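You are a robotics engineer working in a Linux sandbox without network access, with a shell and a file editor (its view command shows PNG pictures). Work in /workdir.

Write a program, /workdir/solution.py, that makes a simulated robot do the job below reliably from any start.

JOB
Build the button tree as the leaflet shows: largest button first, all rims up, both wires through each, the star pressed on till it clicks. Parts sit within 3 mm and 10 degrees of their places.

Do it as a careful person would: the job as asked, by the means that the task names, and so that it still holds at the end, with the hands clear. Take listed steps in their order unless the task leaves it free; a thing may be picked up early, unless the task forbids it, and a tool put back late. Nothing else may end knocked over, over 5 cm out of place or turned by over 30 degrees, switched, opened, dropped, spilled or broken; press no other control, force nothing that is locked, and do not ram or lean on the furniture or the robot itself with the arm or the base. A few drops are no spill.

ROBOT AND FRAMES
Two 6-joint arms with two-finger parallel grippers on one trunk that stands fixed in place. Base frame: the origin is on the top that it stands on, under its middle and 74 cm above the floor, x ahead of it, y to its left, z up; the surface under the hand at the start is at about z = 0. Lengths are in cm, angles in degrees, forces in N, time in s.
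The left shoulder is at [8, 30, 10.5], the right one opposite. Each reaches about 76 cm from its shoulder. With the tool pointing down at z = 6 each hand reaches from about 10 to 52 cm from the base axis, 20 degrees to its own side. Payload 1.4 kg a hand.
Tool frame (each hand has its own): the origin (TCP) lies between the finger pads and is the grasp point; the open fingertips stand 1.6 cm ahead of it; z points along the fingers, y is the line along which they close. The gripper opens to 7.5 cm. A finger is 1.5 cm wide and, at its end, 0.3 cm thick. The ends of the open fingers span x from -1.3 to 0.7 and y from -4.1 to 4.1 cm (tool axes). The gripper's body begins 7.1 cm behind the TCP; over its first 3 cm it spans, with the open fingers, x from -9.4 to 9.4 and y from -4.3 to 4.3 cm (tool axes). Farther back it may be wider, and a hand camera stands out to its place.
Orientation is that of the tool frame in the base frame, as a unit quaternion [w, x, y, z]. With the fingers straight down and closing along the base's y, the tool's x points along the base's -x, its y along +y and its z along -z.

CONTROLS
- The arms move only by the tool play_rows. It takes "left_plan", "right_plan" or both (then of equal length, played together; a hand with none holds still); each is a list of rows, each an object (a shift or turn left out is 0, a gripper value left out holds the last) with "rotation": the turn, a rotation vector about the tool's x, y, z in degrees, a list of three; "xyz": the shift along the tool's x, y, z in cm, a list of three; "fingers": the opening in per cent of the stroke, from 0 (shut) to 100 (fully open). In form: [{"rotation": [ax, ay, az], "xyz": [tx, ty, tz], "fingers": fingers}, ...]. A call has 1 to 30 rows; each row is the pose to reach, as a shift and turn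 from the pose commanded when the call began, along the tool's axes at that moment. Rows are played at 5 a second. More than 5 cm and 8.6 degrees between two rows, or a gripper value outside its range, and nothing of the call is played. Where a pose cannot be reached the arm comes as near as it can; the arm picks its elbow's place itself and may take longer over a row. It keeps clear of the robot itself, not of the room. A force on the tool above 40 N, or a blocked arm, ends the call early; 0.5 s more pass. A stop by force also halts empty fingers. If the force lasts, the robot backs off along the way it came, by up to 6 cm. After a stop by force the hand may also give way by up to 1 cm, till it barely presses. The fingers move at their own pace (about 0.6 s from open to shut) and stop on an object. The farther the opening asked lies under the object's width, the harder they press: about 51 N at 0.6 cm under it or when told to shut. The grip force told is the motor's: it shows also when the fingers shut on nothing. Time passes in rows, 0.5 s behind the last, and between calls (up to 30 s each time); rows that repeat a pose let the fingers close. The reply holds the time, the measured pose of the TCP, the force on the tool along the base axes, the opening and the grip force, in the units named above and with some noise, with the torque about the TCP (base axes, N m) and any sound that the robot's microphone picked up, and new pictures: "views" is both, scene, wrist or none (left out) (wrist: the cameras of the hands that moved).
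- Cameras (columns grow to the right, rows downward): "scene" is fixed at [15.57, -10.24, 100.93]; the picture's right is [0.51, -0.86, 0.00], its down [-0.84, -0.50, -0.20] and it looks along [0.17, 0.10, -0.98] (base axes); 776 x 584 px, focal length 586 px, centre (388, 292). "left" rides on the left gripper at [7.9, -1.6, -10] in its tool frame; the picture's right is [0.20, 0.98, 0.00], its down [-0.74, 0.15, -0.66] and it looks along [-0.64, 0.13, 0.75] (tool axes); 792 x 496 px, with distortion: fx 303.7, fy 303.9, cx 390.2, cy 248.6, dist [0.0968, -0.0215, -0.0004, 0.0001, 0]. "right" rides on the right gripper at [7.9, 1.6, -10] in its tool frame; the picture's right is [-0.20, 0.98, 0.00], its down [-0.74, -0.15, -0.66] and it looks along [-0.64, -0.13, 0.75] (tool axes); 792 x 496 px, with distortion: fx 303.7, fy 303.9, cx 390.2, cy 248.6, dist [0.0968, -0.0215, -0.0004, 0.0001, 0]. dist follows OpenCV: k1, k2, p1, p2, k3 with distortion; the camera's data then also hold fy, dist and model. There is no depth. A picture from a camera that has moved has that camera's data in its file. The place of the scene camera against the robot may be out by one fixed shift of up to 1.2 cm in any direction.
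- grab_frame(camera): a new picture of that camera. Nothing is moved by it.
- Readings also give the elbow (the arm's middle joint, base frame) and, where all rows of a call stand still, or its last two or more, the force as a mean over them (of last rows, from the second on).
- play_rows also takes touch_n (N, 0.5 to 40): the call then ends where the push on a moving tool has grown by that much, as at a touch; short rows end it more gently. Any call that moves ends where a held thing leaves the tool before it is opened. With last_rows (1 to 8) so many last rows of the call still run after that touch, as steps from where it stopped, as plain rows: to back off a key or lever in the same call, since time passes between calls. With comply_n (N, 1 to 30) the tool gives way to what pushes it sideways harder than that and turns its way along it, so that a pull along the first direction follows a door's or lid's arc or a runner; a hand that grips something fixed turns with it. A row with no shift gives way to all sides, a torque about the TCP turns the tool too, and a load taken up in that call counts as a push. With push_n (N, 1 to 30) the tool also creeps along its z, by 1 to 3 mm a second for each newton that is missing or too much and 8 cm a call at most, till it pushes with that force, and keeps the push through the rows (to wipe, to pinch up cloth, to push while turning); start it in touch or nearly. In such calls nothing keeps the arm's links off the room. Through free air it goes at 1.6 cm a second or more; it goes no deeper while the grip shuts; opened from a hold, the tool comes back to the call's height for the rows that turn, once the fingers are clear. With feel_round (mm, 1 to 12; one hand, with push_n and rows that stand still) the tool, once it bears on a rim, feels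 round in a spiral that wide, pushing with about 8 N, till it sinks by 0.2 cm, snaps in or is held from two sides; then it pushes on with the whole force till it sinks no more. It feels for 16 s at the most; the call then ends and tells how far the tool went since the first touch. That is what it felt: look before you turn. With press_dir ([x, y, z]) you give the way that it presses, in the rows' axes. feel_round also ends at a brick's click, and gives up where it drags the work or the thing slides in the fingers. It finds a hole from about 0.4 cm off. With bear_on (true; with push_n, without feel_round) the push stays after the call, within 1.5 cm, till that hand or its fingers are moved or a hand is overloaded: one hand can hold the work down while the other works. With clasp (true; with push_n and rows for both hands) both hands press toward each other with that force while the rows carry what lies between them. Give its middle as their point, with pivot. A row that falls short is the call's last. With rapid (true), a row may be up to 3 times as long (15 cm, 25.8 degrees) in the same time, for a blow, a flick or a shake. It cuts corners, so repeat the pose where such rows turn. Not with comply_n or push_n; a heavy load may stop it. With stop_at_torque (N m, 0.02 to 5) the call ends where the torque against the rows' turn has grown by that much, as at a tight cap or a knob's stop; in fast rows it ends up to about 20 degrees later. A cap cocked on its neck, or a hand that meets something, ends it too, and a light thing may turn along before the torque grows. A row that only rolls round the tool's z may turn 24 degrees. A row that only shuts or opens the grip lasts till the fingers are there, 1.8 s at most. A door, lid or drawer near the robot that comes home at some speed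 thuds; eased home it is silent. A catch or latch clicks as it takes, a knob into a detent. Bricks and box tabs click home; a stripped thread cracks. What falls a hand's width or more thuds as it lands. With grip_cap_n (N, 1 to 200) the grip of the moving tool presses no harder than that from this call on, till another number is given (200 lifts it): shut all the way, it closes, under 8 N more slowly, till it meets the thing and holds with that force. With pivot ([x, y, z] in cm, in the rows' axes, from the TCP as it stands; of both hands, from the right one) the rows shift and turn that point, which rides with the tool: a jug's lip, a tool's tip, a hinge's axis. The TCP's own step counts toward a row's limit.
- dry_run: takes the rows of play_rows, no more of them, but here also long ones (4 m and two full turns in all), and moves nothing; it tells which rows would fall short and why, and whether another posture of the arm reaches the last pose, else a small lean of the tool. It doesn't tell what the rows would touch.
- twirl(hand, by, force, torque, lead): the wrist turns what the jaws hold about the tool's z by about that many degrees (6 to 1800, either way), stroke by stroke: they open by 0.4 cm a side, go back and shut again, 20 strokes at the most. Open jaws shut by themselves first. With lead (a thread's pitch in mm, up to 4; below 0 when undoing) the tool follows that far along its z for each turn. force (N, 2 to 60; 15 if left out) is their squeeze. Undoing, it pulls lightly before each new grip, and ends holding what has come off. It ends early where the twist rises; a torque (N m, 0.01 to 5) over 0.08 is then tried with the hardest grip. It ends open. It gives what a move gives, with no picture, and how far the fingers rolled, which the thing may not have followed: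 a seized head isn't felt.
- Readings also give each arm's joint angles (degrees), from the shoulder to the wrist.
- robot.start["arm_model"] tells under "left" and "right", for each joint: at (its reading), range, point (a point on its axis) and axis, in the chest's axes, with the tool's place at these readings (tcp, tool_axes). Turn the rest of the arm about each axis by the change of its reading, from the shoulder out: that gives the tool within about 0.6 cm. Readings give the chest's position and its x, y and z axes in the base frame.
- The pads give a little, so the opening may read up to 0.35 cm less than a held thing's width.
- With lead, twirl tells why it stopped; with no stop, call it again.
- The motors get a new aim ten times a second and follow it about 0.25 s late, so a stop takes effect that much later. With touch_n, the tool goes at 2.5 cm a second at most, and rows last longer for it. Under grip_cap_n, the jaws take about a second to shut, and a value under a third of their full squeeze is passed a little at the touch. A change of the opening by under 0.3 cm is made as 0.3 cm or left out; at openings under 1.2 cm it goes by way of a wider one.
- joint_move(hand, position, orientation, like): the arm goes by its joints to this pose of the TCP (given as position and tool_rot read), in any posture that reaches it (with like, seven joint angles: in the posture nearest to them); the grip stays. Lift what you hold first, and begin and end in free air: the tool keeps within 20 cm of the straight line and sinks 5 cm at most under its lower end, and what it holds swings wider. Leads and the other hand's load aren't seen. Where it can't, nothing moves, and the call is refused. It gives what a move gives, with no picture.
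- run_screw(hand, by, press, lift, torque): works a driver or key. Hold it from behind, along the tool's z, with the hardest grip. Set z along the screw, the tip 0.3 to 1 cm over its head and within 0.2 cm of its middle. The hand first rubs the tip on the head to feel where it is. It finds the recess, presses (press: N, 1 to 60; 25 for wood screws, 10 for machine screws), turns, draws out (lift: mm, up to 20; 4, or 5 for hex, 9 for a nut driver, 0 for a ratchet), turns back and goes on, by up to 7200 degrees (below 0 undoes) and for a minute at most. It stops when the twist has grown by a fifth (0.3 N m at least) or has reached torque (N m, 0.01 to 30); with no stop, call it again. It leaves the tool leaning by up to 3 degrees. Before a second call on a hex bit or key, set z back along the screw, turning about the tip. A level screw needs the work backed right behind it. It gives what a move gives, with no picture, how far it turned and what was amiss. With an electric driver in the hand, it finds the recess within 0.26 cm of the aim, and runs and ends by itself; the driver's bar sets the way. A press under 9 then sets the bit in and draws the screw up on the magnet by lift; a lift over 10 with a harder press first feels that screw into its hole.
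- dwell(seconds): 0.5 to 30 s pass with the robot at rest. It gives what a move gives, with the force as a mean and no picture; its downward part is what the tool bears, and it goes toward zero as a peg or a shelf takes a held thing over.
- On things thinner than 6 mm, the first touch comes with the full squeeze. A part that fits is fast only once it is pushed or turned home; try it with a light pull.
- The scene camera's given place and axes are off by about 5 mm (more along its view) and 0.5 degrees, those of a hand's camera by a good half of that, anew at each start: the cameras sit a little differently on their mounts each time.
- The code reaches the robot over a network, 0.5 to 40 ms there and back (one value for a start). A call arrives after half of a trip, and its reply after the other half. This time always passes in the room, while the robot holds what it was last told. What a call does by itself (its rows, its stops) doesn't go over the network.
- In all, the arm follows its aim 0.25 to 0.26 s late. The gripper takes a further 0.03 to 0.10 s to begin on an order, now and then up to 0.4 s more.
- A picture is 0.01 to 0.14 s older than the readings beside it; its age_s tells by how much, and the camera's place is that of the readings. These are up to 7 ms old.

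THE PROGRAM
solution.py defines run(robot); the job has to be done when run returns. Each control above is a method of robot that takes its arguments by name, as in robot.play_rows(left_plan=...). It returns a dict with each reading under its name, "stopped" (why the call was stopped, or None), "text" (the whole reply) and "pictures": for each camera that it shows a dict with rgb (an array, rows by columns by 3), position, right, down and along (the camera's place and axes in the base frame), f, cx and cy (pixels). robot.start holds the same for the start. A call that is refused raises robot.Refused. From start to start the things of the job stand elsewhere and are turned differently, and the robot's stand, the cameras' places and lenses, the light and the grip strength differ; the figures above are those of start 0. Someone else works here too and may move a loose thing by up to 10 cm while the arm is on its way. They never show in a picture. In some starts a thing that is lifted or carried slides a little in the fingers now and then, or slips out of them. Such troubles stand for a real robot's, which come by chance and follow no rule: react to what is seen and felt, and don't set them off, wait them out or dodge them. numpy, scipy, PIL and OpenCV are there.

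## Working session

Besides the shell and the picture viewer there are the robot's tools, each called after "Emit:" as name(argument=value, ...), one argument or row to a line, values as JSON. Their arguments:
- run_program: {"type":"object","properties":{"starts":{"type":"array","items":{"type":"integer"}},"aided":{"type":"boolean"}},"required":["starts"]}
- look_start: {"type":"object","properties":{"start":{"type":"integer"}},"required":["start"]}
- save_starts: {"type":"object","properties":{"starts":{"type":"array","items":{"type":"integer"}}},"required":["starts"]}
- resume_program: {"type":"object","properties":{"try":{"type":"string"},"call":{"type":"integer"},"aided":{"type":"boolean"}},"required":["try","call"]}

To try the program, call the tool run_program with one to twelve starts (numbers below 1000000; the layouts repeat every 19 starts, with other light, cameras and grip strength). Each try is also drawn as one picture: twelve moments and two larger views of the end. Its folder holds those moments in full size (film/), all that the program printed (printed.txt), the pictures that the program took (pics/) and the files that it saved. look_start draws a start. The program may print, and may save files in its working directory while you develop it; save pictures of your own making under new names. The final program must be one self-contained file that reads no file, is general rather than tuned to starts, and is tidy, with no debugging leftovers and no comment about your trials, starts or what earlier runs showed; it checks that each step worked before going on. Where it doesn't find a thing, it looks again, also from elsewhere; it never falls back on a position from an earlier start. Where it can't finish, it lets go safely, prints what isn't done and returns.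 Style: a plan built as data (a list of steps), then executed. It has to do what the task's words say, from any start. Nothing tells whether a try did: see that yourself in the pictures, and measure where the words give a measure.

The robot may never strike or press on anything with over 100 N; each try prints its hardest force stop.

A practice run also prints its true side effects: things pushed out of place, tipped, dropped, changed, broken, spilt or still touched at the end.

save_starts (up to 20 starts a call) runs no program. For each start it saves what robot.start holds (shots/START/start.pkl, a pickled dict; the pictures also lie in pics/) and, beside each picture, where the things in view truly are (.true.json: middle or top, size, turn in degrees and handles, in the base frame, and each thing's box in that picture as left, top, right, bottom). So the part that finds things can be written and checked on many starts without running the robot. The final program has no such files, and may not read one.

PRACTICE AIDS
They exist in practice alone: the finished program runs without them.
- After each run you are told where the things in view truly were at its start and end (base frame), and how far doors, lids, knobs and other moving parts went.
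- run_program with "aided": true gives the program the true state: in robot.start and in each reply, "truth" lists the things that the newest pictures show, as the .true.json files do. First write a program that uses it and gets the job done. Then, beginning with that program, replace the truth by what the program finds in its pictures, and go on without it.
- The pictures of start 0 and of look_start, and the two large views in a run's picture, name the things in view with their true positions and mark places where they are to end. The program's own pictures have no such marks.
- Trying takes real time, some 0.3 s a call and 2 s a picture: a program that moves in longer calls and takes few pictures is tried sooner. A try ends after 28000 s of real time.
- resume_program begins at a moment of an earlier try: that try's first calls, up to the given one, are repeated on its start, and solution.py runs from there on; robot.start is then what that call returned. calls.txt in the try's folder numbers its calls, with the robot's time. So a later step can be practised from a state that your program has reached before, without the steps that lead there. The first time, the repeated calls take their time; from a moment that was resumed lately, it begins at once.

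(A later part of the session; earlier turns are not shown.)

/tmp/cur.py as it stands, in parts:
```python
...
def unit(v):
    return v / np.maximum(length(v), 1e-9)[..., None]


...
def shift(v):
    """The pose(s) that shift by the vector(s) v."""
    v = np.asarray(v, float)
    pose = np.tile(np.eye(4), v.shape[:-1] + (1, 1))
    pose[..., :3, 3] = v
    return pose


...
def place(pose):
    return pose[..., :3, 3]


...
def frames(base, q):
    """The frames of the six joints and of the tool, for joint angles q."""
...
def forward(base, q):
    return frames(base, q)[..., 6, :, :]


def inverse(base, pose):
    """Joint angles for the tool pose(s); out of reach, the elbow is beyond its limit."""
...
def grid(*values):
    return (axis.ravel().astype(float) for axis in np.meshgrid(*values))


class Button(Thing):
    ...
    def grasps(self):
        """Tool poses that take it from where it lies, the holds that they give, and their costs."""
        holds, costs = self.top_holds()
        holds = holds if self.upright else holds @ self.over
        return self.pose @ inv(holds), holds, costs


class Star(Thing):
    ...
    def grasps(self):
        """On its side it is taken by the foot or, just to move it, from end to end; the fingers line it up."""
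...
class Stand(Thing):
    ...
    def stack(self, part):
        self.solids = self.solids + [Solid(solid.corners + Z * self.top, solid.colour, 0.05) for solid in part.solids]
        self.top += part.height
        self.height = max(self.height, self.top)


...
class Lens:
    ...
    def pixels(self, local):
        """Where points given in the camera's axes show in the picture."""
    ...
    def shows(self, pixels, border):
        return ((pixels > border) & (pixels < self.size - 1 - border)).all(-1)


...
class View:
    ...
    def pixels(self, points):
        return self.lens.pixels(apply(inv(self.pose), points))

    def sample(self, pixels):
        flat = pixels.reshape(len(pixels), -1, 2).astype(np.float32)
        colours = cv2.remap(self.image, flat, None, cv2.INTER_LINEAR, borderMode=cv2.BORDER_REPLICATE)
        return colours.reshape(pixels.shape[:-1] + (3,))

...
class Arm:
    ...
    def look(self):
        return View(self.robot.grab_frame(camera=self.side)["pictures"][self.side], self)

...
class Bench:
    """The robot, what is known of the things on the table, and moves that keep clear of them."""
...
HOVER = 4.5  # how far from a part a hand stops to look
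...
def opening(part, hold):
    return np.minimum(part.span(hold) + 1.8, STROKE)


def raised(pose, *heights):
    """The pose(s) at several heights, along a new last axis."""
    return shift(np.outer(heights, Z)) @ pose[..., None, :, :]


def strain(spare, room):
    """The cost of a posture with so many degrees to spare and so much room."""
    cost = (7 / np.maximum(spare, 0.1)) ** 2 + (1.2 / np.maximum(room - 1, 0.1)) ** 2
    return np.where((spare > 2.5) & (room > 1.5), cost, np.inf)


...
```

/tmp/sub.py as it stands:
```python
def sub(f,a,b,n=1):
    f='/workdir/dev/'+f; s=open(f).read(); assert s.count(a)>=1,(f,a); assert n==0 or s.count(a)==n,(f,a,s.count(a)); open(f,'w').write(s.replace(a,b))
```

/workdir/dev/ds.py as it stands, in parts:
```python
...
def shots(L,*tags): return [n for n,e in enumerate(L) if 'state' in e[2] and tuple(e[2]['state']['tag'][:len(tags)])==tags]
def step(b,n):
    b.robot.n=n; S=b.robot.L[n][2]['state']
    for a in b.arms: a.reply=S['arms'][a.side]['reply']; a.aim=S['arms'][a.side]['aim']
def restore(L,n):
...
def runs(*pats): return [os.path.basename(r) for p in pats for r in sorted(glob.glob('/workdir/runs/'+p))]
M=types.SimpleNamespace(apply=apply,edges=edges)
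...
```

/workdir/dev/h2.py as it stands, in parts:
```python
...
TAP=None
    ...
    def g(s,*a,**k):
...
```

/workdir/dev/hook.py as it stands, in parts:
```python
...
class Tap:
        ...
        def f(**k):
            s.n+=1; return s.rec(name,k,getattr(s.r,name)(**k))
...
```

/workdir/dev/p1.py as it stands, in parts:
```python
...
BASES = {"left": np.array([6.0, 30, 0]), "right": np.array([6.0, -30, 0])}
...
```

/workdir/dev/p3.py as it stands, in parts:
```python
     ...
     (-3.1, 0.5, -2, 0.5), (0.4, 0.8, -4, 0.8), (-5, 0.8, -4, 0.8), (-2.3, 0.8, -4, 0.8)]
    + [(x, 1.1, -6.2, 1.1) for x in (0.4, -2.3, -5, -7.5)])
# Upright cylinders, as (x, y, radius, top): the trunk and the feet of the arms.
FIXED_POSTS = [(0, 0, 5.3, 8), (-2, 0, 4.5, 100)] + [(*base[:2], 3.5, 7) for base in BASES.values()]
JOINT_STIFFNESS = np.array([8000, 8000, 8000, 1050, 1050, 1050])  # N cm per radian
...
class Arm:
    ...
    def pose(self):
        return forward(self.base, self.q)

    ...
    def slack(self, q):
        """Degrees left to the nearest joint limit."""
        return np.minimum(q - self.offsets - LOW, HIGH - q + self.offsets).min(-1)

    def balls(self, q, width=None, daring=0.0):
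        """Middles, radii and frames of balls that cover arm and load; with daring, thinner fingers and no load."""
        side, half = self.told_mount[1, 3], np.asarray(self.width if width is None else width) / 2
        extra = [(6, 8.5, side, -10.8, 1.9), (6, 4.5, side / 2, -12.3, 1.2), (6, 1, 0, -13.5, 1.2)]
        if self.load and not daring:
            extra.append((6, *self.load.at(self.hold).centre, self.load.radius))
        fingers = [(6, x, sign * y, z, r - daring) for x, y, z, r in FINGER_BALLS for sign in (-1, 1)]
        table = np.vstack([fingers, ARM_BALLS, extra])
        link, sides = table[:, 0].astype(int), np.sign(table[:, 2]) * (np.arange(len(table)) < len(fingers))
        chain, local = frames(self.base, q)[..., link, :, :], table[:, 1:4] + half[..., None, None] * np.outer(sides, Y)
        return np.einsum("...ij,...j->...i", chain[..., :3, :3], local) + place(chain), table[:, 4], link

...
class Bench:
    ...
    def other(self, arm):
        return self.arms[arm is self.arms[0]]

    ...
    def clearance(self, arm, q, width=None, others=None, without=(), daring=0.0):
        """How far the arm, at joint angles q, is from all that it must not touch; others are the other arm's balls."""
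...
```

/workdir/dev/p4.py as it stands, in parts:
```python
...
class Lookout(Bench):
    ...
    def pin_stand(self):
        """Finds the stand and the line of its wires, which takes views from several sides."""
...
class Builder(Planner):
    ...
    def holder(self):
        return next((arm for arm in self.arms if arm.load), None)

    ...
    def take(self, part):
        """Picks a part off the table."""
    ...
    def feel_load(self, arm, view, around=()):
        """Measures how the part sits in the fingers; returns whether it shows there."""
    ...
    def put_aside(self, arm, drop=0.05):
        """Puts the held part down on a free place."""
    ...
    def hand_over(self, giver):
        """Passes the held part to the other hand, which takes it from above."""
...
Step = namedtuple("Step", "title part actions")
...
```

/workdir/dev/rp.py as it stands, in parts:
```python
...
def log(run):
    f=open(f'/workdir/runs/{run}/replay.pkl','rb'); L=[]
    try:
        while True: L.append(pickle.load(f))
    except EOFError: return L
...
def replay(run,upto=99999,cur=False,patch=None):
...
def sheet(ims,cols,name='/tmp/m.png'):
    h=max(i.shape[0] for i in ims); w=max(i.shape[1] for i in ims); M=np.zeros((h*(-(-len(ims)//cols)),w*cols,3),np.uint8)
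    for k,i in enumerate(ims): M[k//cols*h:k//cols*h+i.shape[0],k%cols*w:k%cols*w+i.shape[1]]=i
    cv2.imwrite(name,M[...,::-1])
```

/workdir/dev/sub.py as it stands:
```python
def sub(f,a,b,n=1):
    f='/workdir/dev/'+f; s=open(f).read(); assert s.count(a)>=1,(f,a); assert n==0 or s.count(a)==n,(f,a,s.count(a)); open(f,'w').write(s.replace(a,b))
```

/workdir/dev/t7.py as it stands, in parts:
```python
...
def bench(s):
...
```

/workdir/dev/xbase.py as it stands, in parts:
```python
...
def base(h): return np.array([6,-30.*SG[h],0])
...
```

View /tmp/m.png

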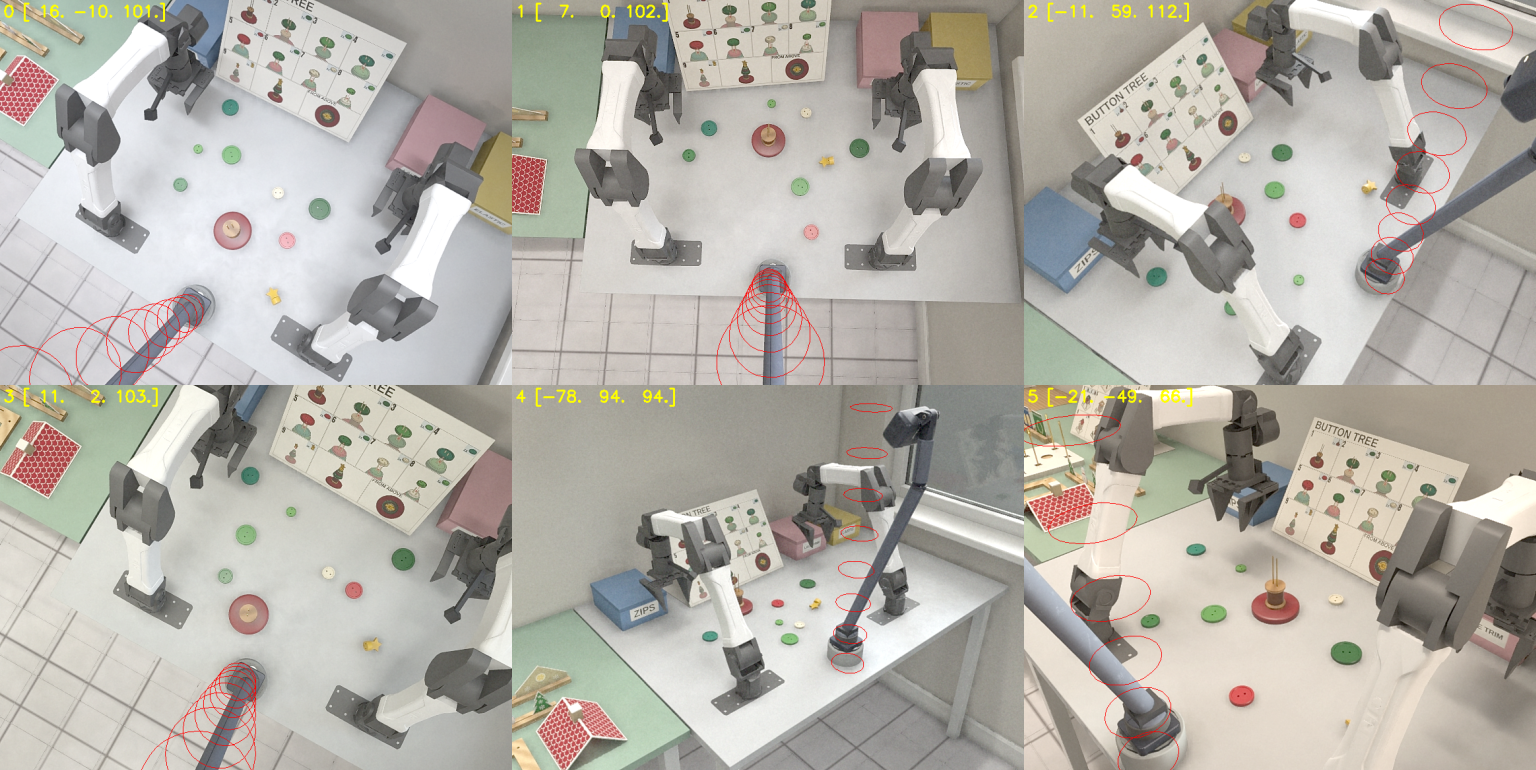

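```bash
cd /workdir/dev; export OMP_NUM_THREADS=1; cat > /tmp/q.py <<'E'
import sys; sys.path.insert(0,'/workdir/dev')
from ds import *
L=log('016_start11')
b=restore(L,shots(L)[-1]); a=b.arms[1]
for n in range(476,485):
    nm,k,o=L[n]
    if nm=='play_rows':
        r=list(k.values())[0]; print(n,list(k),len(r),r[0].get('fingers'),np.round(r[-1]['xyz'],2),o['right_width'],o['right_position'],o['right_wrist_force'],o['right_wrist_torque'],o['stopped'])
    else: print(n,o['state']['tag'][:3])
print(L[480][2]['text'][:300])
n=478; step(b,n); v=a.look(); sheet([np.clip(255*(v.image/170)**.55,0,255).astype(np.uint8)],1)
E
python3 /tmp/q.py; ls ../runs/016_start11/film | head -20
```

```text
476 ['view_of', 'search', 'take']
477 ['right_plan'] 23 56.0 [ 10.31 -19.49   8.87] 4.22 [0.65, -16.26, 7.44] [1.7, 1.3, 22.0] [-0.47, -0.55, -0.1] None
478 ['take', 'fetch', 'carry_out']
479 ['close_in', 'take', 'fetch']
480 ['right_plan'] 7 None [0.14 0.01 3.06] 4.22 [1.48, -16.65, 7.36] [-0.6, 0.8, 17.6] [-0.27, -0.37, -0.01] stopped in row 4 (right hand): the force on the tool passed its limit at 50 N (the readings are from after the stop) (hand on the robot's body); the commanded pose is now the measured one
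481 ['right_plan'] 2 None [-0.41  1.26  0.39] 4.22 [1.31, -16.61, 7.05] [0.7, 0.6, 22.9] [-0.36, -0.59, 0.0] None
482 ['right_plan'] 1 None [-0.17  0.83  0.34] 4.26 [1.12, -16.53, 6.83] [0.6, -0.1, 19.6] [-0.34, -0.46, 0.05] None
483 ['right_plan'] 1 None [-0.21  0.83  0.21] 4.26 [0.98, -16.53, 6.63] [2.7, -1.1, 13.1] [-0.22, -0.34, -0.01] None
484 ['right_plan'] 7 56.0 [ 0.4  -1.78 -0.5 ] 4.22 [0.53, -15.42, 6.87] [-0.7, 1.3, 0.4] [-0.04, -0.02, 0.0] None
t: 642.7
left_position: [29.17, 35.26, 21.6]
left_tool_rot: [0.279, -0.109, 0.954, 0.015]
left_wrist_force: [-0.5, -0.8, 0.3]
left_wrist_torque: [0.0, 0.0, 0.02]
left_width: 7.49
left_grasp_force: 0.0
left_joint angles: [-14.5, -23.9, 0.0, 105.3, 66.3, 87.4, -0.6]
left_elbow: [-2.41, 27.8, 34.6]
rig
00_0s.png
01_29s.png
02_58s.png
03_100s.png
04_146s.png
05_182s.png
06_227s.png
07_286s.png
08_357s.png
09_465s.png
10_575s.png
11_677s.png
```

View /tmp/m.png

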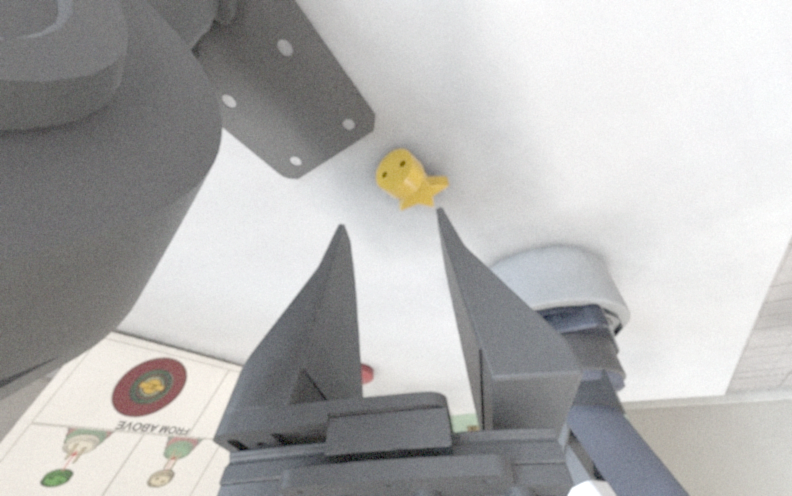

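```bash
cd /workdir/dev; export OMP_NUM_THREADS=1; python3 - <<'E'
from sub import sub
sub('p3.py','''        chain, local = frames(self.base, q)[..., link, :, :], table[:, 1:4] + half[..., None, None] * np.outer(sides, Y)
''','''        chain = frames(self.told_base, inverse(self.told_base, forward(self.base, q)))[..., link, :, :]
        local = table[:, 1:4] + half[..., None, None] * np.outer(sides, Y)
''')
E
cat > /tmp/q.py <<'E'
import sys; sys.path.insert(0,'/workdir/dev')
from ds import *
C=[]
for run in runs('016_*')[:3]:
    L=log(run)
    for n in shots(L,'measure')[1::10]+shots(L,'<listcomp>','check'):
        b=restore(L,n); a=[a for a in b.arms if a.side==L[n][1]['camera']][0]; o=b.other(a); v=a.look(); c=place(o.pose@shift([-3,0,-7])); px=v.pixels(c[None])
        u=unit(c-place(v.pose))@o.pose[:3,:3]
        if v.lens.shows(px,70).all(): C.append((abs(u[0])+.1*o.width,v,o,c,u))
C.sort(key=lambda c:-c[0]); ims=[]; print(len(C))
for d,v,o,c,uu in C[:3]+C[-3:]:
    u=unit(c-place(v.pose)); r=unit(np.cross(u,Z)); w=np.cross(r,u); g=np.arange(-11,11,.05); P=c+g[None,:,None]*r-g[:,None,None]*w
    im=np.clip(255*(v.sample(v.pixels(P))/170)**.55,0,255).astype(np.uint8).copy(); M,R,K=o.balls(o.q); e=place(v.pose)
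    for m,rr in zip(M[K==6],R[K==6]):
        k=((c-e)@u)/((m-e)@u); p=e+(m-e)*k-c; cv2.circle(im,(int((p@r+11)*20),int((11-p@w)*20)),int(rr*k*20),(255,0,0),1)
    cv2.putText(im,f'{uu.round(1)} w{o.width}',(5,20),0,.6,(255,255,0),1); ims.append(im)
sheet(ims,3)
E
python3 /tmp/q.py
```

```text
15
```

View /tmp/m.png

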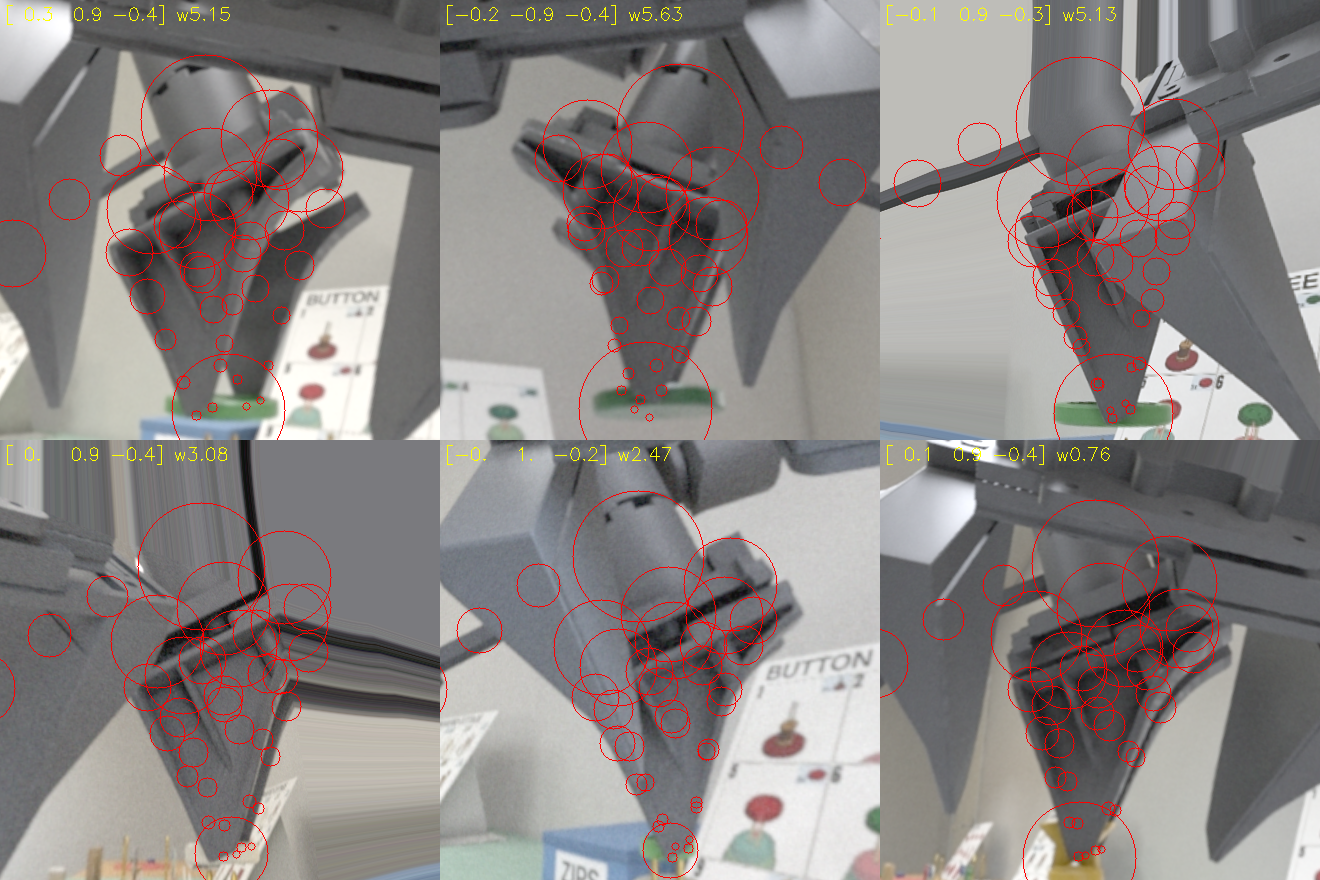

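```bash
cd /workdir/dev; export OMP_NUM_THREADS=1; python3 - <<'E'
from sub import sub
sub('p3.py','''    + [(x, 1.1, -6.2, 1.1) for x in (0.4, -2.3, -5, -7.5)])''','''    + [(x, 1.1, -6.2, 1.1) for x in (0.4, -2.3, -5, -8)] + [(x, 2.6, -6.8, 1.2) for x in (0.2, -3.5, -7.5)])''')
sub('p3.py','(6, 4.5, side / 2, -12.3, 1.2), (6, 1, 0, -13.5, 1.2)]','(6, 5.2, side, -11.2, 1.3), (6, 2, side / 2, -11.8, 1.3)]')
E
cat > /tmp/q.py <<'E'
import sys; sys.path.insert(0,'/workdir/dev')
from t7 import *
for s in (11,2,8,9,0):
  b=bench(s)
  for p in list(b.loose[:-1]): b.loose.remove(p); b.stand.stack(p)
  p=b.loose[0]
  T,H,c=p.grasps(); yaw, askew, tilt = grid([0, 90,180,270], [-24, -12, 0, 12, 24], range(-32, 41, 6))
  for a in b.arms:
    q=inverse(a.base,raised(T,0,HOVER)); sl=a.slack(q).min(1); ro=b.clearance(a,q,opening(p,H)[:,None],[],[p],1).min(1); tot=c+strain(sl,ro)
    for k in np.argsort(tot)[:3]:
        if tot[k]<99: print(s,a.side,yaw[k],askew[k],tilt[k],tot[k].round(1),q[k,0].round(),sl[k].round(),ro[k].round(1))
E
python3 /tmp/q.py;  grep -n -B4 -A7 "left the tool" ../runs/016_start1/say.txt | cut -c1-210 | head -60
```

```text
11 left 270.0 0.0 -14.0 6.9 [-83.  47. -23.  67. -14. -85.] 11.0 2.0
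11 left 270.0 0.0 -20.0 7.5 [-81.  48. -23.  67. -20. -83.] 12.0 2.0
11 left 90.0 0.0 40.0 7.8 [-84.  47. -24.  71. -40.  96.] 8.0 1.9
11 right 90.0 0.0 4.0 5.5 [113. -23.  57.  55.   4. -69.] 21.0 2.1
11 right 90.0 0.0 10.0 5.5 [106. -26.  58.  55.  10. -75.] 21.0 2.0
11 right 270.0 0.0 4.0 5.5 [ 90. -26.  59.  57.  -4.  88.] 19.0 2.1
2 left 0.0 0.0 22.0 0.9 [-81.  45. -25.  49.  -8.  21.] 29.0 2.5
2 left 0.0 0.0 16.0 1.0 [-82.  53. -39.  62.  -6.  21.] 12.0 2.5
2 left 0.0 0.0 28.0 1.1 [-80.  40. -14.  38. -11.  20.] 41.0 2.5
2 right 180.0 0.0 -32.0 5.0 [66. 15. 38. 69. -6. -9.] 8.0 2.1
2 right 180.0 12.0 -32.0 5.1 [ 72.  13.  40.  68.  -9. -14.] 9.0 2.5
2 right 180.0 -12.0 -32.0 5.5 [60. 15. 37. 69. -3. -5.] 8.0 2.3
8 left 90.0 0.0 22.0 5.9 [-83.  51. -33.  50.  -1.   3.] 22.0 1.9
8 left 90.0 0.0 28.0 6.1 [-83.  44. -19.  37.  -2.   3.] 39.0 1.9
8 left 90.0 0.0 34.0 6.5 [-82.  38.  -8.  25.  -2.   3.] 52.0 1.9
8 right 180.0 -12.0 4.0 1.6 [ 33. -31.  60.  58.  -3.  41.] 19.0 2.5
8 right 180.0 -12.0 -2.0 1.8 [ 28. -24.  58.  58.   1.  36.] 18.0 2.6
8 right 180.0 0.0 -14.0 1.9 [26. -9. 51. 61.  5. 22.] 15.0 2.6
9 left 0.0 12.0 16.0 2.0 [-82.  46. -27.  69. -16.  80.] 9.0 2.5
9 left 0.0 12.0 22.0 2.0 [-80.  45. -25.  67. -22.  82.] 11.0 2.5
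9 left 180.0 -12.0 10.0 2.2 [-81.  47. -29.  70.  10. -75.] 8.0 2.6
9 right 180.0 0.0 10.0 0.7 [ 63. -25.  56.  53.  -8.  57.] 23.0 2.6
9 right 180.0 0.0 4.0 0.8 [ 58. -21.  55.  54.  -3.  52.] 23.0 2.6
9 right 180.0 0.0 -2.0 1.0 [ 53. -16.  52.  55.   1.  47.] 21.0 2.6
0 left 180.0 0.0 10.0 1.4 [-84.  48. -31.  65.  -7.  41.] 12.0 2.2
0 left 180.0 12.0 10.0 1.9 [-84.  48. -31.  64.  -5.  30.] 13.0 2.3
0 left 180.0 -12.0 10.0 2.4 [-84.  48. -31.  67.  -8.  53.] 10.0 2.1
0 right 0.0 -24.0 10.0 3.6 [ 65. -26.  57.  51.  -6.  35.] 26.0 2.6
0 right 0.0 -24.0 16.0 3.7 [ 70. -32.  60.  49. -10.  38.] 25.0 2.5
0 right 0.0 -24.0 4.0 3.7 [ 61. -20.  54.  52.  -2.  31.] 24.0 2.6
31-[112s #82-82 cpu0.2] pin_stand stand: e[ 0.25 -0.  ] z-0.00 yaw e0 n4
32-[121s #82-92 cpu0.1] close_in 5.3 cm button left cost 1.4 w 5.17 at [26.22 -7.54  1.75] tilt 30 q [-56.  29.   2.  46. -26.  61.] 5.3 cm button: e[ 0.34 -0.59] z0.12 yaw e1 F [-0.5  0.9  2.1]
33-[123s #93-93 cpu0.2] pin_stand stand: e[0.25 0.01] z-0.00 yaw e0 n4
34-[123s #94-94 cpu0.0] feel_load True seen 0.87 hold [0.44 0.02 1.92] w 5.17 tilt 0.3 5.3 cm button: e[ 0.36 -0.61] z3.99 yaw e0 truth (array([25.7, -7.6,  4.2]), 70.0, 0)
35:[127s #95] approach TROUBLE the left arm was stopped: stopped in row 14 (left hand): the held thing left the tool; the commanded pose is now the measured one
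36-[128s #95-96 cpu0.0] recover 
37-[128s #96-96 cpu0.2] pin_stand stand: e[0.24 0.02] z-0.00 yaw e0 n4
38-[133s #100-100 cpu0.2] pin_stand stand: e[0.24 0.05] z-0.00 yaw e0 n5
39-[138s #100-105 cpu0.1] close_in 5.3 cm button left cost 1.4 w 5.13 at [29.42 14.    1.77] tilt 25 q [-29.  -0.  39.  36. -20.  52.] 5.3 cm button: e[ 0.25 -0.46] z-0.16 yaw e-0 F [0.2 1.2 1.8]
40-[140s #107-107 cpu0.0] feel_load True seen 0.87 hold [0.43 0.   1.8 ] w 5.13 tilt 0.8 5.3 cm button: e[ 0.23 -0.44] z4.27 yaw e-1 truth (array([29.4, 13.9,  4.7]), 127.0, 0)
41-[151s #107-115 cpu0.8] approach 
42-   #117 way [ 0.04 -0.08 -2.06] spin [-0.2  0.1 -0.4] sh [0.92 0.75 0.9  0.86] true way [ 0.  -0.1] z 15.3 yaw -1 tilt 0 F [0.4 0.1 0.6] 
--
70-[234s #207-207 cpu0.2] pin_stand stand: e[0.24 0.1 ] z-0.00 yaw e0 n4
71-[243s #207-218 cpu0.1] close_in 4.3 cm button left cost 1.6 w 4.15 at [ 13.31 -11.16   1.75] tilt 30 q [-73.  32.  -4.  59. -30.  83.] 4.3 cm button: e[ 0.24 -0.78] z0.31 yaw e1 F [-1.4  2.7  0. ]
72-[245s #219-219 cpu0.2] pin_stand stand: e[0.24 0.11] z-0.00 yaw e0 n4
73-[245s #220-220 cpu0.0] feel_load True seen 0.92 hold [0.54 0.03 1.93] w 4.15 tilt 0.4 4.3 cm button: e[ 0.21 -0.65] z3.98 yaw e-0 truth (array([ 12.7, -10.9,   4.1]), 23.0, 0)
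74:[254s #223] approach TROUBLE the left arm was stopped: stopped in row 17 (left hand): the held thing left the tool; the commanded pose is now the measured one
75-[255s #223-224 cpu0.0] recover 
76-[255s #224-224 cpu0.2] pin_stand stand: e[0.23 0.11] z-0.00 yaw e0 n4
77-[272s #230-230 cpu0.3] pin_stand stand: e[0.21 0.12] z-0.00 yaw e0 n5
78-[277s #230-235 cpu0.1] close_in 4.3 cm button left cost 1.6 w 4.15 at [28.36 -8.62  1.77] tilt 25 q [-57.  29.   1.  38. -12.  29.] 4.3 cm button: e[ 0.41 -0.44] z0.14 yaw e1 F [-0.2  0.1  1.3]
79-[279s #236-236 cpu0.3] pin_stand stand: e[0.21 0.13] z-0.00 yaw e0 n5
80-[279s #237-237 cpu0.0] feel_load True seen 0.74 hold [ 0.26 -0.01  1.99] w 4.15 tilt 1.8 4.3 cm button: e[ 0.38 -0.62] z3.90 yaw e-1 truth (array([28. , -8.8,  4.2]), 121.0, 0)
81-[296s #237-244 cpu1.0] approach 
```

```bash
cd /workdir/dev; export OMP_NUM_THREADS=1; grep -n -B3 -A2 "no free way" ../runs/016_start3/say.txt | cut -c1-200 | head -20; cat > /tmp/q.py <<'E'
import sys; sys.path.insert(0,'/workdir/dev')
from rp import *
def patch(m):
    f0=m.Bench.find_way
    def fw(s,arm,goal):
        r=f0(s,arm,goal)
        if r is None:
            o=s.other(arm); import inspect
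            print(m.TAP.n,[f.function for f in inspect.stack(0)[1:4]],arm.side,'from',arm.q.round(),'to',goal.round(),'other',o.q.round(),'rooms',s.clearance(arm,arm.q).round(1),s.clearance(arm,goal).round(1),m.place(arm.pose),m.place(m.forward(arm.base,goal)),m.place(o.pose))
        return r
    m.Bench.find_way=fw
replay('016_start3',260,patch=patch)
E
python3 /tmp/q.py
```

```text
48-[190s #135-145 cpu0.2] close_in 4.8 cm button left cost 1.7 w 4.69 at [45.86 23.91  1.75] tilt 30 q [-11.  17.  22.  23.  12. -20.] 4.8 cm button: e[0.09 0.2 ] z-0.28 yaw e-2 F [-1.6  0.5  3.1]
49-[192s #146-146 cpu0.2] pin_stand stand: e[ 0.28 -0.01] z-0.00 yaw e-0 n4
50-[192s #147-147 cpu0.0] feel_load True seen 0.75 hold [0.41 0.08 1.93] w 4.69 tilt 1.6 4.8 cm button: e[0.51 0.17] z3.97 yaw e3 truth (array([46.3, 23.9,  4.6]), -67.0, 1)
51:[197s #148] approach TROUBLE there is no free way for the right arm
52-[197s #148-148 cpu0.0] recover 
53-[197s #148-148 cpu0.2] pin_stand stand: e[ 0.28 -0.  ] z-0.00 yaw e-0 n4
54-[197s #149-149 cpu0.0] feel_load True seen 0.82 hold [ 0.43 -0.01  1.84] w 4.69 tilt 2.5 4.8 cm button: e[0.17 0.15] z18.73 yaw e-5 truth (array([28.4, 35.6, 19.3]), -63.0, 1)
55:[203s #150] approach TROUBLE there is no free way for the right arm
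56-[203s #150-150 cpu0.0] recover 
57-[203s #151-151 cpu0.0] feel_load True seen 0.83 hold [ 0.46 -0.01  1.8 ] w 4.69 tilt 2.8 4.8 cm button: e[0.12 0.14] z18.75 yaw e-5 truth (array([28.4, 35.6, 19.3]), -63.0, 1)
147 ['go', 'approach', 'g'] right from [-15. -24.  16.  71.  -1.   1.] to [133.  30. -20.  80. -49.  78.] other [-11.  13.  16.  32.  12. -20.] rooms 8.0 3.7 [ 27.46 -35.45  20.67] [-13.24   5.63  13.15] [46.4  23.86  5.85]
148 ['go', 'approach', 'g'] right from [-15. -24.  16.  71.  -1.   1.] to [133.  30. -20.  80. -49.  78.] other [ 15. -24.  15.  70.   1.  -1.] rooms 8.0 3.7 [ 27.46 -35.45  20.67] [-13.24   5.63  13.15] [28.23 35.67 20.58]
thread the 4.8 cm button: there is no free way for the right arm
149 ['go', 'approach', 'g'] right from [-15. -24.  16.  71.  -1.   1.] to [133.  41. -36.  82. -45.  71.] other [ 15. -24.  15.  70.   1.  -1.] rooms 8.0 5.4 [ 27.46 -35.45  20.67] [-16.85   8.33  11.94] [28.23 35.67 20.58]
150 ['go', 'approach', 'g'] right from [-15. -24.  16.  71.  -1.   1.] to [133.  41. -36.  82. -45.  71.] other [ 15. -24.  15.  70.   0.  -1.] rooms 8.0 5.4 [ 27.46 -35.45  20.67] [-16.85   8.33  11.94] [28.09 35.63 20.55]
thread the 4.8 cm button: there is no free way for the right arm
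```

```bash
cd /workdir/dev; export OMP_NUM_THREADS=1; python3 - <<'E'
from sub import sub
sub('p3.py','''FIXED_POSTS = [(0, 0, 5.3, 8), (-2, 0, 4.5, 100)] + [(*base[:2], 3.5, 7) for base in BASES.values()]''',
'''FIXED_POSTS = ([(0, 0, 5.3, 8), (-2, 0, 4.5, 100), (-9, 0, 5, 100), (-20, 0, 10, 100)]
               + [(*base[:2], 3.5, 7) for base in BASES.values()])''')
sub('p3.py','the trunk and the feet of the arms','the trunk, which leans back, and the feet of the arms')
E
cat > x_flip.py <<'E'

_mp=make_plan
def make_plan(b):
    def flip(p):
        def f():
            if b.holder() is None: b.pin_stand(); b.take(p)
            a=b.holder()
            if not getattr(p,'done',0):
                b.feel_load(a,a.look()); a.hold=a.hold@p.over; b.hand_over(a); p.done=1; a=b.holder()
            b.feel_load(a,a.look()); b.put_aside(a)
        return Step('flip '+p.name,None,[f])
    P=_mp(b); return P[:1]+[flip(p) for p in b.loose[:-1]]+P[1:]
E
cat > build.sh <<'E'
#!/bin/sh
cd /workdir/dev; cat p1.py p2.py p3.py p4.py hook.py h2.py $* > ../solution.py; python3 -m py_compile ../solution.py
E
./build.sh x_flip.py
```

```text
(no output)
```

Emit:
run_program(
  starts=[2,4,8,10],
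  aided=true,
)

```text
start 2: the program ran to its end; ended at 691 s after 451 calls; force stops 0; side effects: none; picture: runs/017_start2/film.png
truly, at the start (base frame, cm): tree stand middle [39.3, 5.4, 6.4], turned -69.0 degrees; coat button middle [38.2, -18.9, 0.4], turned 150.0 degrees; coat button middle [33.0, -7.3, 0.4], turned 97.0 degrees; coat button middle [42.3, 28.2, 0.4], turned 29.0 degrees; coat button middle [23.2, -2.7, 0.4], turned 107.0 degrees; coat button middle [23.2, 24.7, 0.4], turned -167.0 degrees; coat button middle [45.7, -11.8, 0.4], turned 18.0 degrees; coat button middle [14.4, 11.0, 0.4], turned 90.0 degrees; tree star middle [12.8, -21.5, 0.9], turned -13.0 degrees; stock box middle [66.5, 34.5, 4.1], turned -90.0 degrees; stock box middle [66.5, -37.5, 4.1], turned -90.0 degrees; leaflet middle [62.4, -4.5, 13.3], turned -93.0 degrees; stock box middle [66.5, -57.5, 4.1], turned -90.0 degrees; gable panel middle [45.4, 70.4, 4.4], turned -90.0 degrees
truly, at the end (base frame, cm): 
flip 5.8 cm button: the left arm was stopped: out of reach
flip 5.3 cm button: the fingers do not shut squarely on the 5.3 cm button
flip 5.3 cm button: the hands cannot pass the 5.3 cm button to each other
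flip 5.3 cm button: the fingers do not shut squarely on the 5.3 cm button
flip 5.3 cm button: the hands cannot pass the 5.3 cm button to each other
flip 4.8 cm button: the fingers do not shut squarely on the 4.8 cm button
flip 4.8 cm button: the hands cannot pass the 4.8 cm button to each other
flip 3.2 cm button: the fingers do not shut squarely on the 3.2 cm button
flip 3.2 cm button: the hands cannot pass the 3.2 cm button to each other
flip 3.2 cm button: the fingers do not shut squarely on the 3.2 cm button
flip 3.2 cm button: the hands cannot pass the 3.2 cm button to each other
flip 2.6 cm button: the fingers do not shut squarely on the 2.6 cm button
flip 2.6 cm button: the hands cannot pass the 2.6 cm button to each other
flip 2.6 cm button: the fingers do not shut squarely on the 2.6 cm button
flip 2.6 cm button: the hands cannot pass the 2.6 cm button to each other
flip 2.6 cm button: the fingers do not shut squarely on the 2.6 cm button
flip 2.6 cm button: the hands cannot pass the 2.6 cm button to each other
Not done: flip 2.6 cm button; thread the 5.8 cm button; thread the 5.3 cm button; thread the 4.8 cm button; thread the 4.3 cm button; thread the 3.8 cm button; thread the 3.2 cm button; thread the 2.6 cm button; press the star on; move the hands clear

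start 4: the program ran to its end; ended at 583 s after 375 calls; force stops 0; side effects: none; picture: runs/017_start4/film.png
truly, at the start (base frame, cm): tree stand middle [39.6, 7.8, 6.4], turned -139.0 degrees; coat button middle [35.9, -20.3, 0.4], turned 74.0 degrees; coat button middle [15.7, 6.7, 0.4], turned 10.0 degrees; coat button middle [32.0, 23.9, 0.4], turned 73.0 degrees; coat button middle [32.9, -3.7, 0.4], turned -19.0 degrees; coat button middle [19.1, -0.4, 0.4], turned 57.0 degrees; coat button middle [24.3, 3.3, 0.4], turned -6.0 degrees; tree star middle [23.7, -11.7, 0.9], turned -166.0 degrees; stock box middle [61.5, 34.5, 4.1], turned -90.0 degrees; stock box middle [61.5, -37.5, 4.1], turned -90.0 degrees; leaflet middle [59.6, -1.1, 13.3], turned -88.0 degrees; stock box middle [61.5, -57.5, 4.1], turned -90.0 degrees; gable panel middle [40.4, 70.4, 4.4], turned -90.0 degrees
truly, at the end (base frame, cm): 
flip 4.3 cm button: the fingers do not shut squarely on the 4.3 cm button
flip 4.3 cm button: the hands cannot pass the 4.3 cm button to each other
flip 4.3 cm button: the right arm was stopped: out of reach
flip 3.2 cm button: the fingers do not shut squarely on the 3.2 cm button
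flip 3.2 cm button: the hands cannot pass the 3.2 cm button to each other
flip 2.6 cm button: the fingers do not shut squarely on the 2.6 cm button
flip 2.6 cm button: the hands cannot pass the 2.6 cm button to each other
flip 2.6 cm button: the fingers do not shut squarely on the 2.6 cm button
flip 2.6 cm button: the hands cannot pass the 2.6 cm button to each other
flip 2.6 cm button: the fingers do not shut squarely on the 2.6 cm button
flip 2.6 cm button: the hands cannot pass the 2.6 cm button to each other
Not done: flip 2.6 cm button; thread the 5.8 cm button; thread the 5.3 cm button; thread the 4.8 cm button; thread the 4.3 cm button; thread the 3.8 cm button; thread the 3.2 cm button; thread the 2.6 cm button; press the star on; move the hands clear

start 8: the program ran to its end; ended at 2400 s after 1321 calls; force stops 0; side effects: none; picture: runs/017_start8/film.png
truly, at the start (base frame, cm): tree stand middle [42.8, -16.9, 6.4], turned 50.0 degrees; coat button middle [33.6, -33.6, 0.4], turned -152.0 degrees; coat button middle [34.9, 8.5, 0.4], turned 36.0 degrees; coat button middle [35.6, 24.5, 0.4], turned 103.0 degrees; coat button middle [22.0, -22.0, 0.4], turned 122.0 degrees; coat button middle [8.9, 4.4, 0.4], turned -28.0 degrees; coat button middle [30.0, -7.7, 0.4], turned -63.0 degrees; coat button middle [45.0, -5.5, 0.4], turned 10.0 degrees; tree star middle [12.9, -22.5, 0.9], turned -86.0 degrees; stock box middle [66.5, 29.5, 4.1], turned -90.0 degrees; stock box middle [66.5, -42.5, 4.1], turned -90.0 degrees; leaflet middle [64.2, -6.5, 13.3], turned -83.0 degrees; gable panel middle [45.4, 65.4, 4.4], turned -90.0 degrees; stock box middle [66.5, -62.5, 4.1], turned -90.0 degrees
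truly, at the end (base frame, cm): tree stand middle [42.8, -16.9, 6.4], turned 50.0 degrees; coat button middle [42.8, -16.8, 6.6], turned 52.0 degrees; coat button middle [42.8, -16.9, 7.4], turned -128.0 degrees; coat button middle [42.8, -16.8, 8.2], turned 48.0 degrees; coat button middle [42.8, -16.9, 9.0], turned -129.0 degrees; coat button middle [42.8, -16.8, 9.8], turned -128.0 degrees; coat button middle [42.8, -16.9, 10.6], turned 50.0 degrees; coat button middle [42.8, -16.8, 11.4], turned 50.0 degrees; cottage roof middle [24.0, 64.5, 4.5], turned -90.0 degrees; stitched fir middle [36.9, 68.5, 4.0], turned -90.0 degrees; gable panel middle [45.4, 65.4, 4.4], turned -90.0 degrees; stock box middle [66.5, 29.5, 4.1], turned -90.0 degrees; stock box middle [66.5, -42.5, 4.1], turned -90.0 degrees
flip 4.8 cm button: the 4.8 cm button does not stay in sight
thread the 4.8 cm button: the left arm was stopped: out of reach
thread the 4.8 cm button: the right arm was stopped: stopped in row 7 (right hand): the held thing left the tool; the commanded pose is now the measured one
thread the 3.8 cm button: the 3.8 cm button is not before the fingers
press the star on: the star is not before the fingers
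press the star on: the right arm was stopped: stopped in row 8 (right hand): the held thing left the tool; the commanded pose is now the measured one
press the star on: the star is not to be seen
press the star on: the star is not to be seen
press the star on: the star is not to be seen
press the star on: the star is not to be seen
Not done: press the star on; move the hands clear

start 10: the program ran to its end; ended at 465 s after 284 calls; force stops 0; side effects: none; picture: runs/017_start10/film.png
truly, at the start (base frame, cm): tree stand middle [23.6, 7.7, 6.4], turned 3.0 degrees; coat button middle [40.8, -5.4, 0.4], turned -148.0 degrees; coat button middle [29.9, 21.2, 0.4], turned 171.0 degrees; coat button middle [39.8, 37.3, 0.4], turned 12.0 degrees; coat button middle [23.6, -5.5, 0.4], turned 11.0 degrees; coat button middle [21.6, 24.6, 0.4], turned -106.0 degrees; coat button middle [40.9, 9.1, 0.4], turned -74.0 degrees; coat button middle [33.0, 7.8, 0.4], turned -41.0 degrees; tree star middle [16.8, -13.4, 0.9], turned -148.0 degrees; stock box middle [66.5, -27.5, 4.1], turned -90.0 degrees; stock box middle [66.5, 44.5, 4.1], turned -90.0 degrees; leaflet middle [60.8, 5.0, 13.3], turned -79.0 degrees; stock box middle [66.5, -47.5, 4.1], turned -90.0 degrees
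truly, at the end (base frame, cm): 
flip 4.8 cm button: the fingers do not shut squarely on the 4.8 cm button
flip 4.8 cm button: the hands cannot pass the 4.8 cm button to each other
flip 4.3 cm button: the fingers do not shut squarely on the 4.3 cm button
flip 4.3 cm button: the hands cannot pass the 4.3 cm button to each other
flip 3.8 cm button: the fingers do not shut squarely on the 3.8 cm button
flip 3.8 cm button: the hands cannot pass the 3.8 cm button to each other
flip 3.8 cm button: the fingers do not shut squarely on the 3.8 cm button
flip 3.8 cm button: the hands cannot pass the 3.8 cm button to each other
flip 3.8 cm button: the 3.8 cm button is not before the fingers
flip 3.8 cm button: the hands cannot pass the 3.8 cm button to each other
Not done: flip 3.8 cm button; flip 3.2 cm button; flip 2.6 cm button; thread the 5.8 cm button; thread the 5.3 cm button; thread the 4.8 cm button; thread the 4.3 cm button; thread the 3.8 cm button; thread the 3.2 cm button; thread the 2.6 cm button; press the star on; move the hands clear
```

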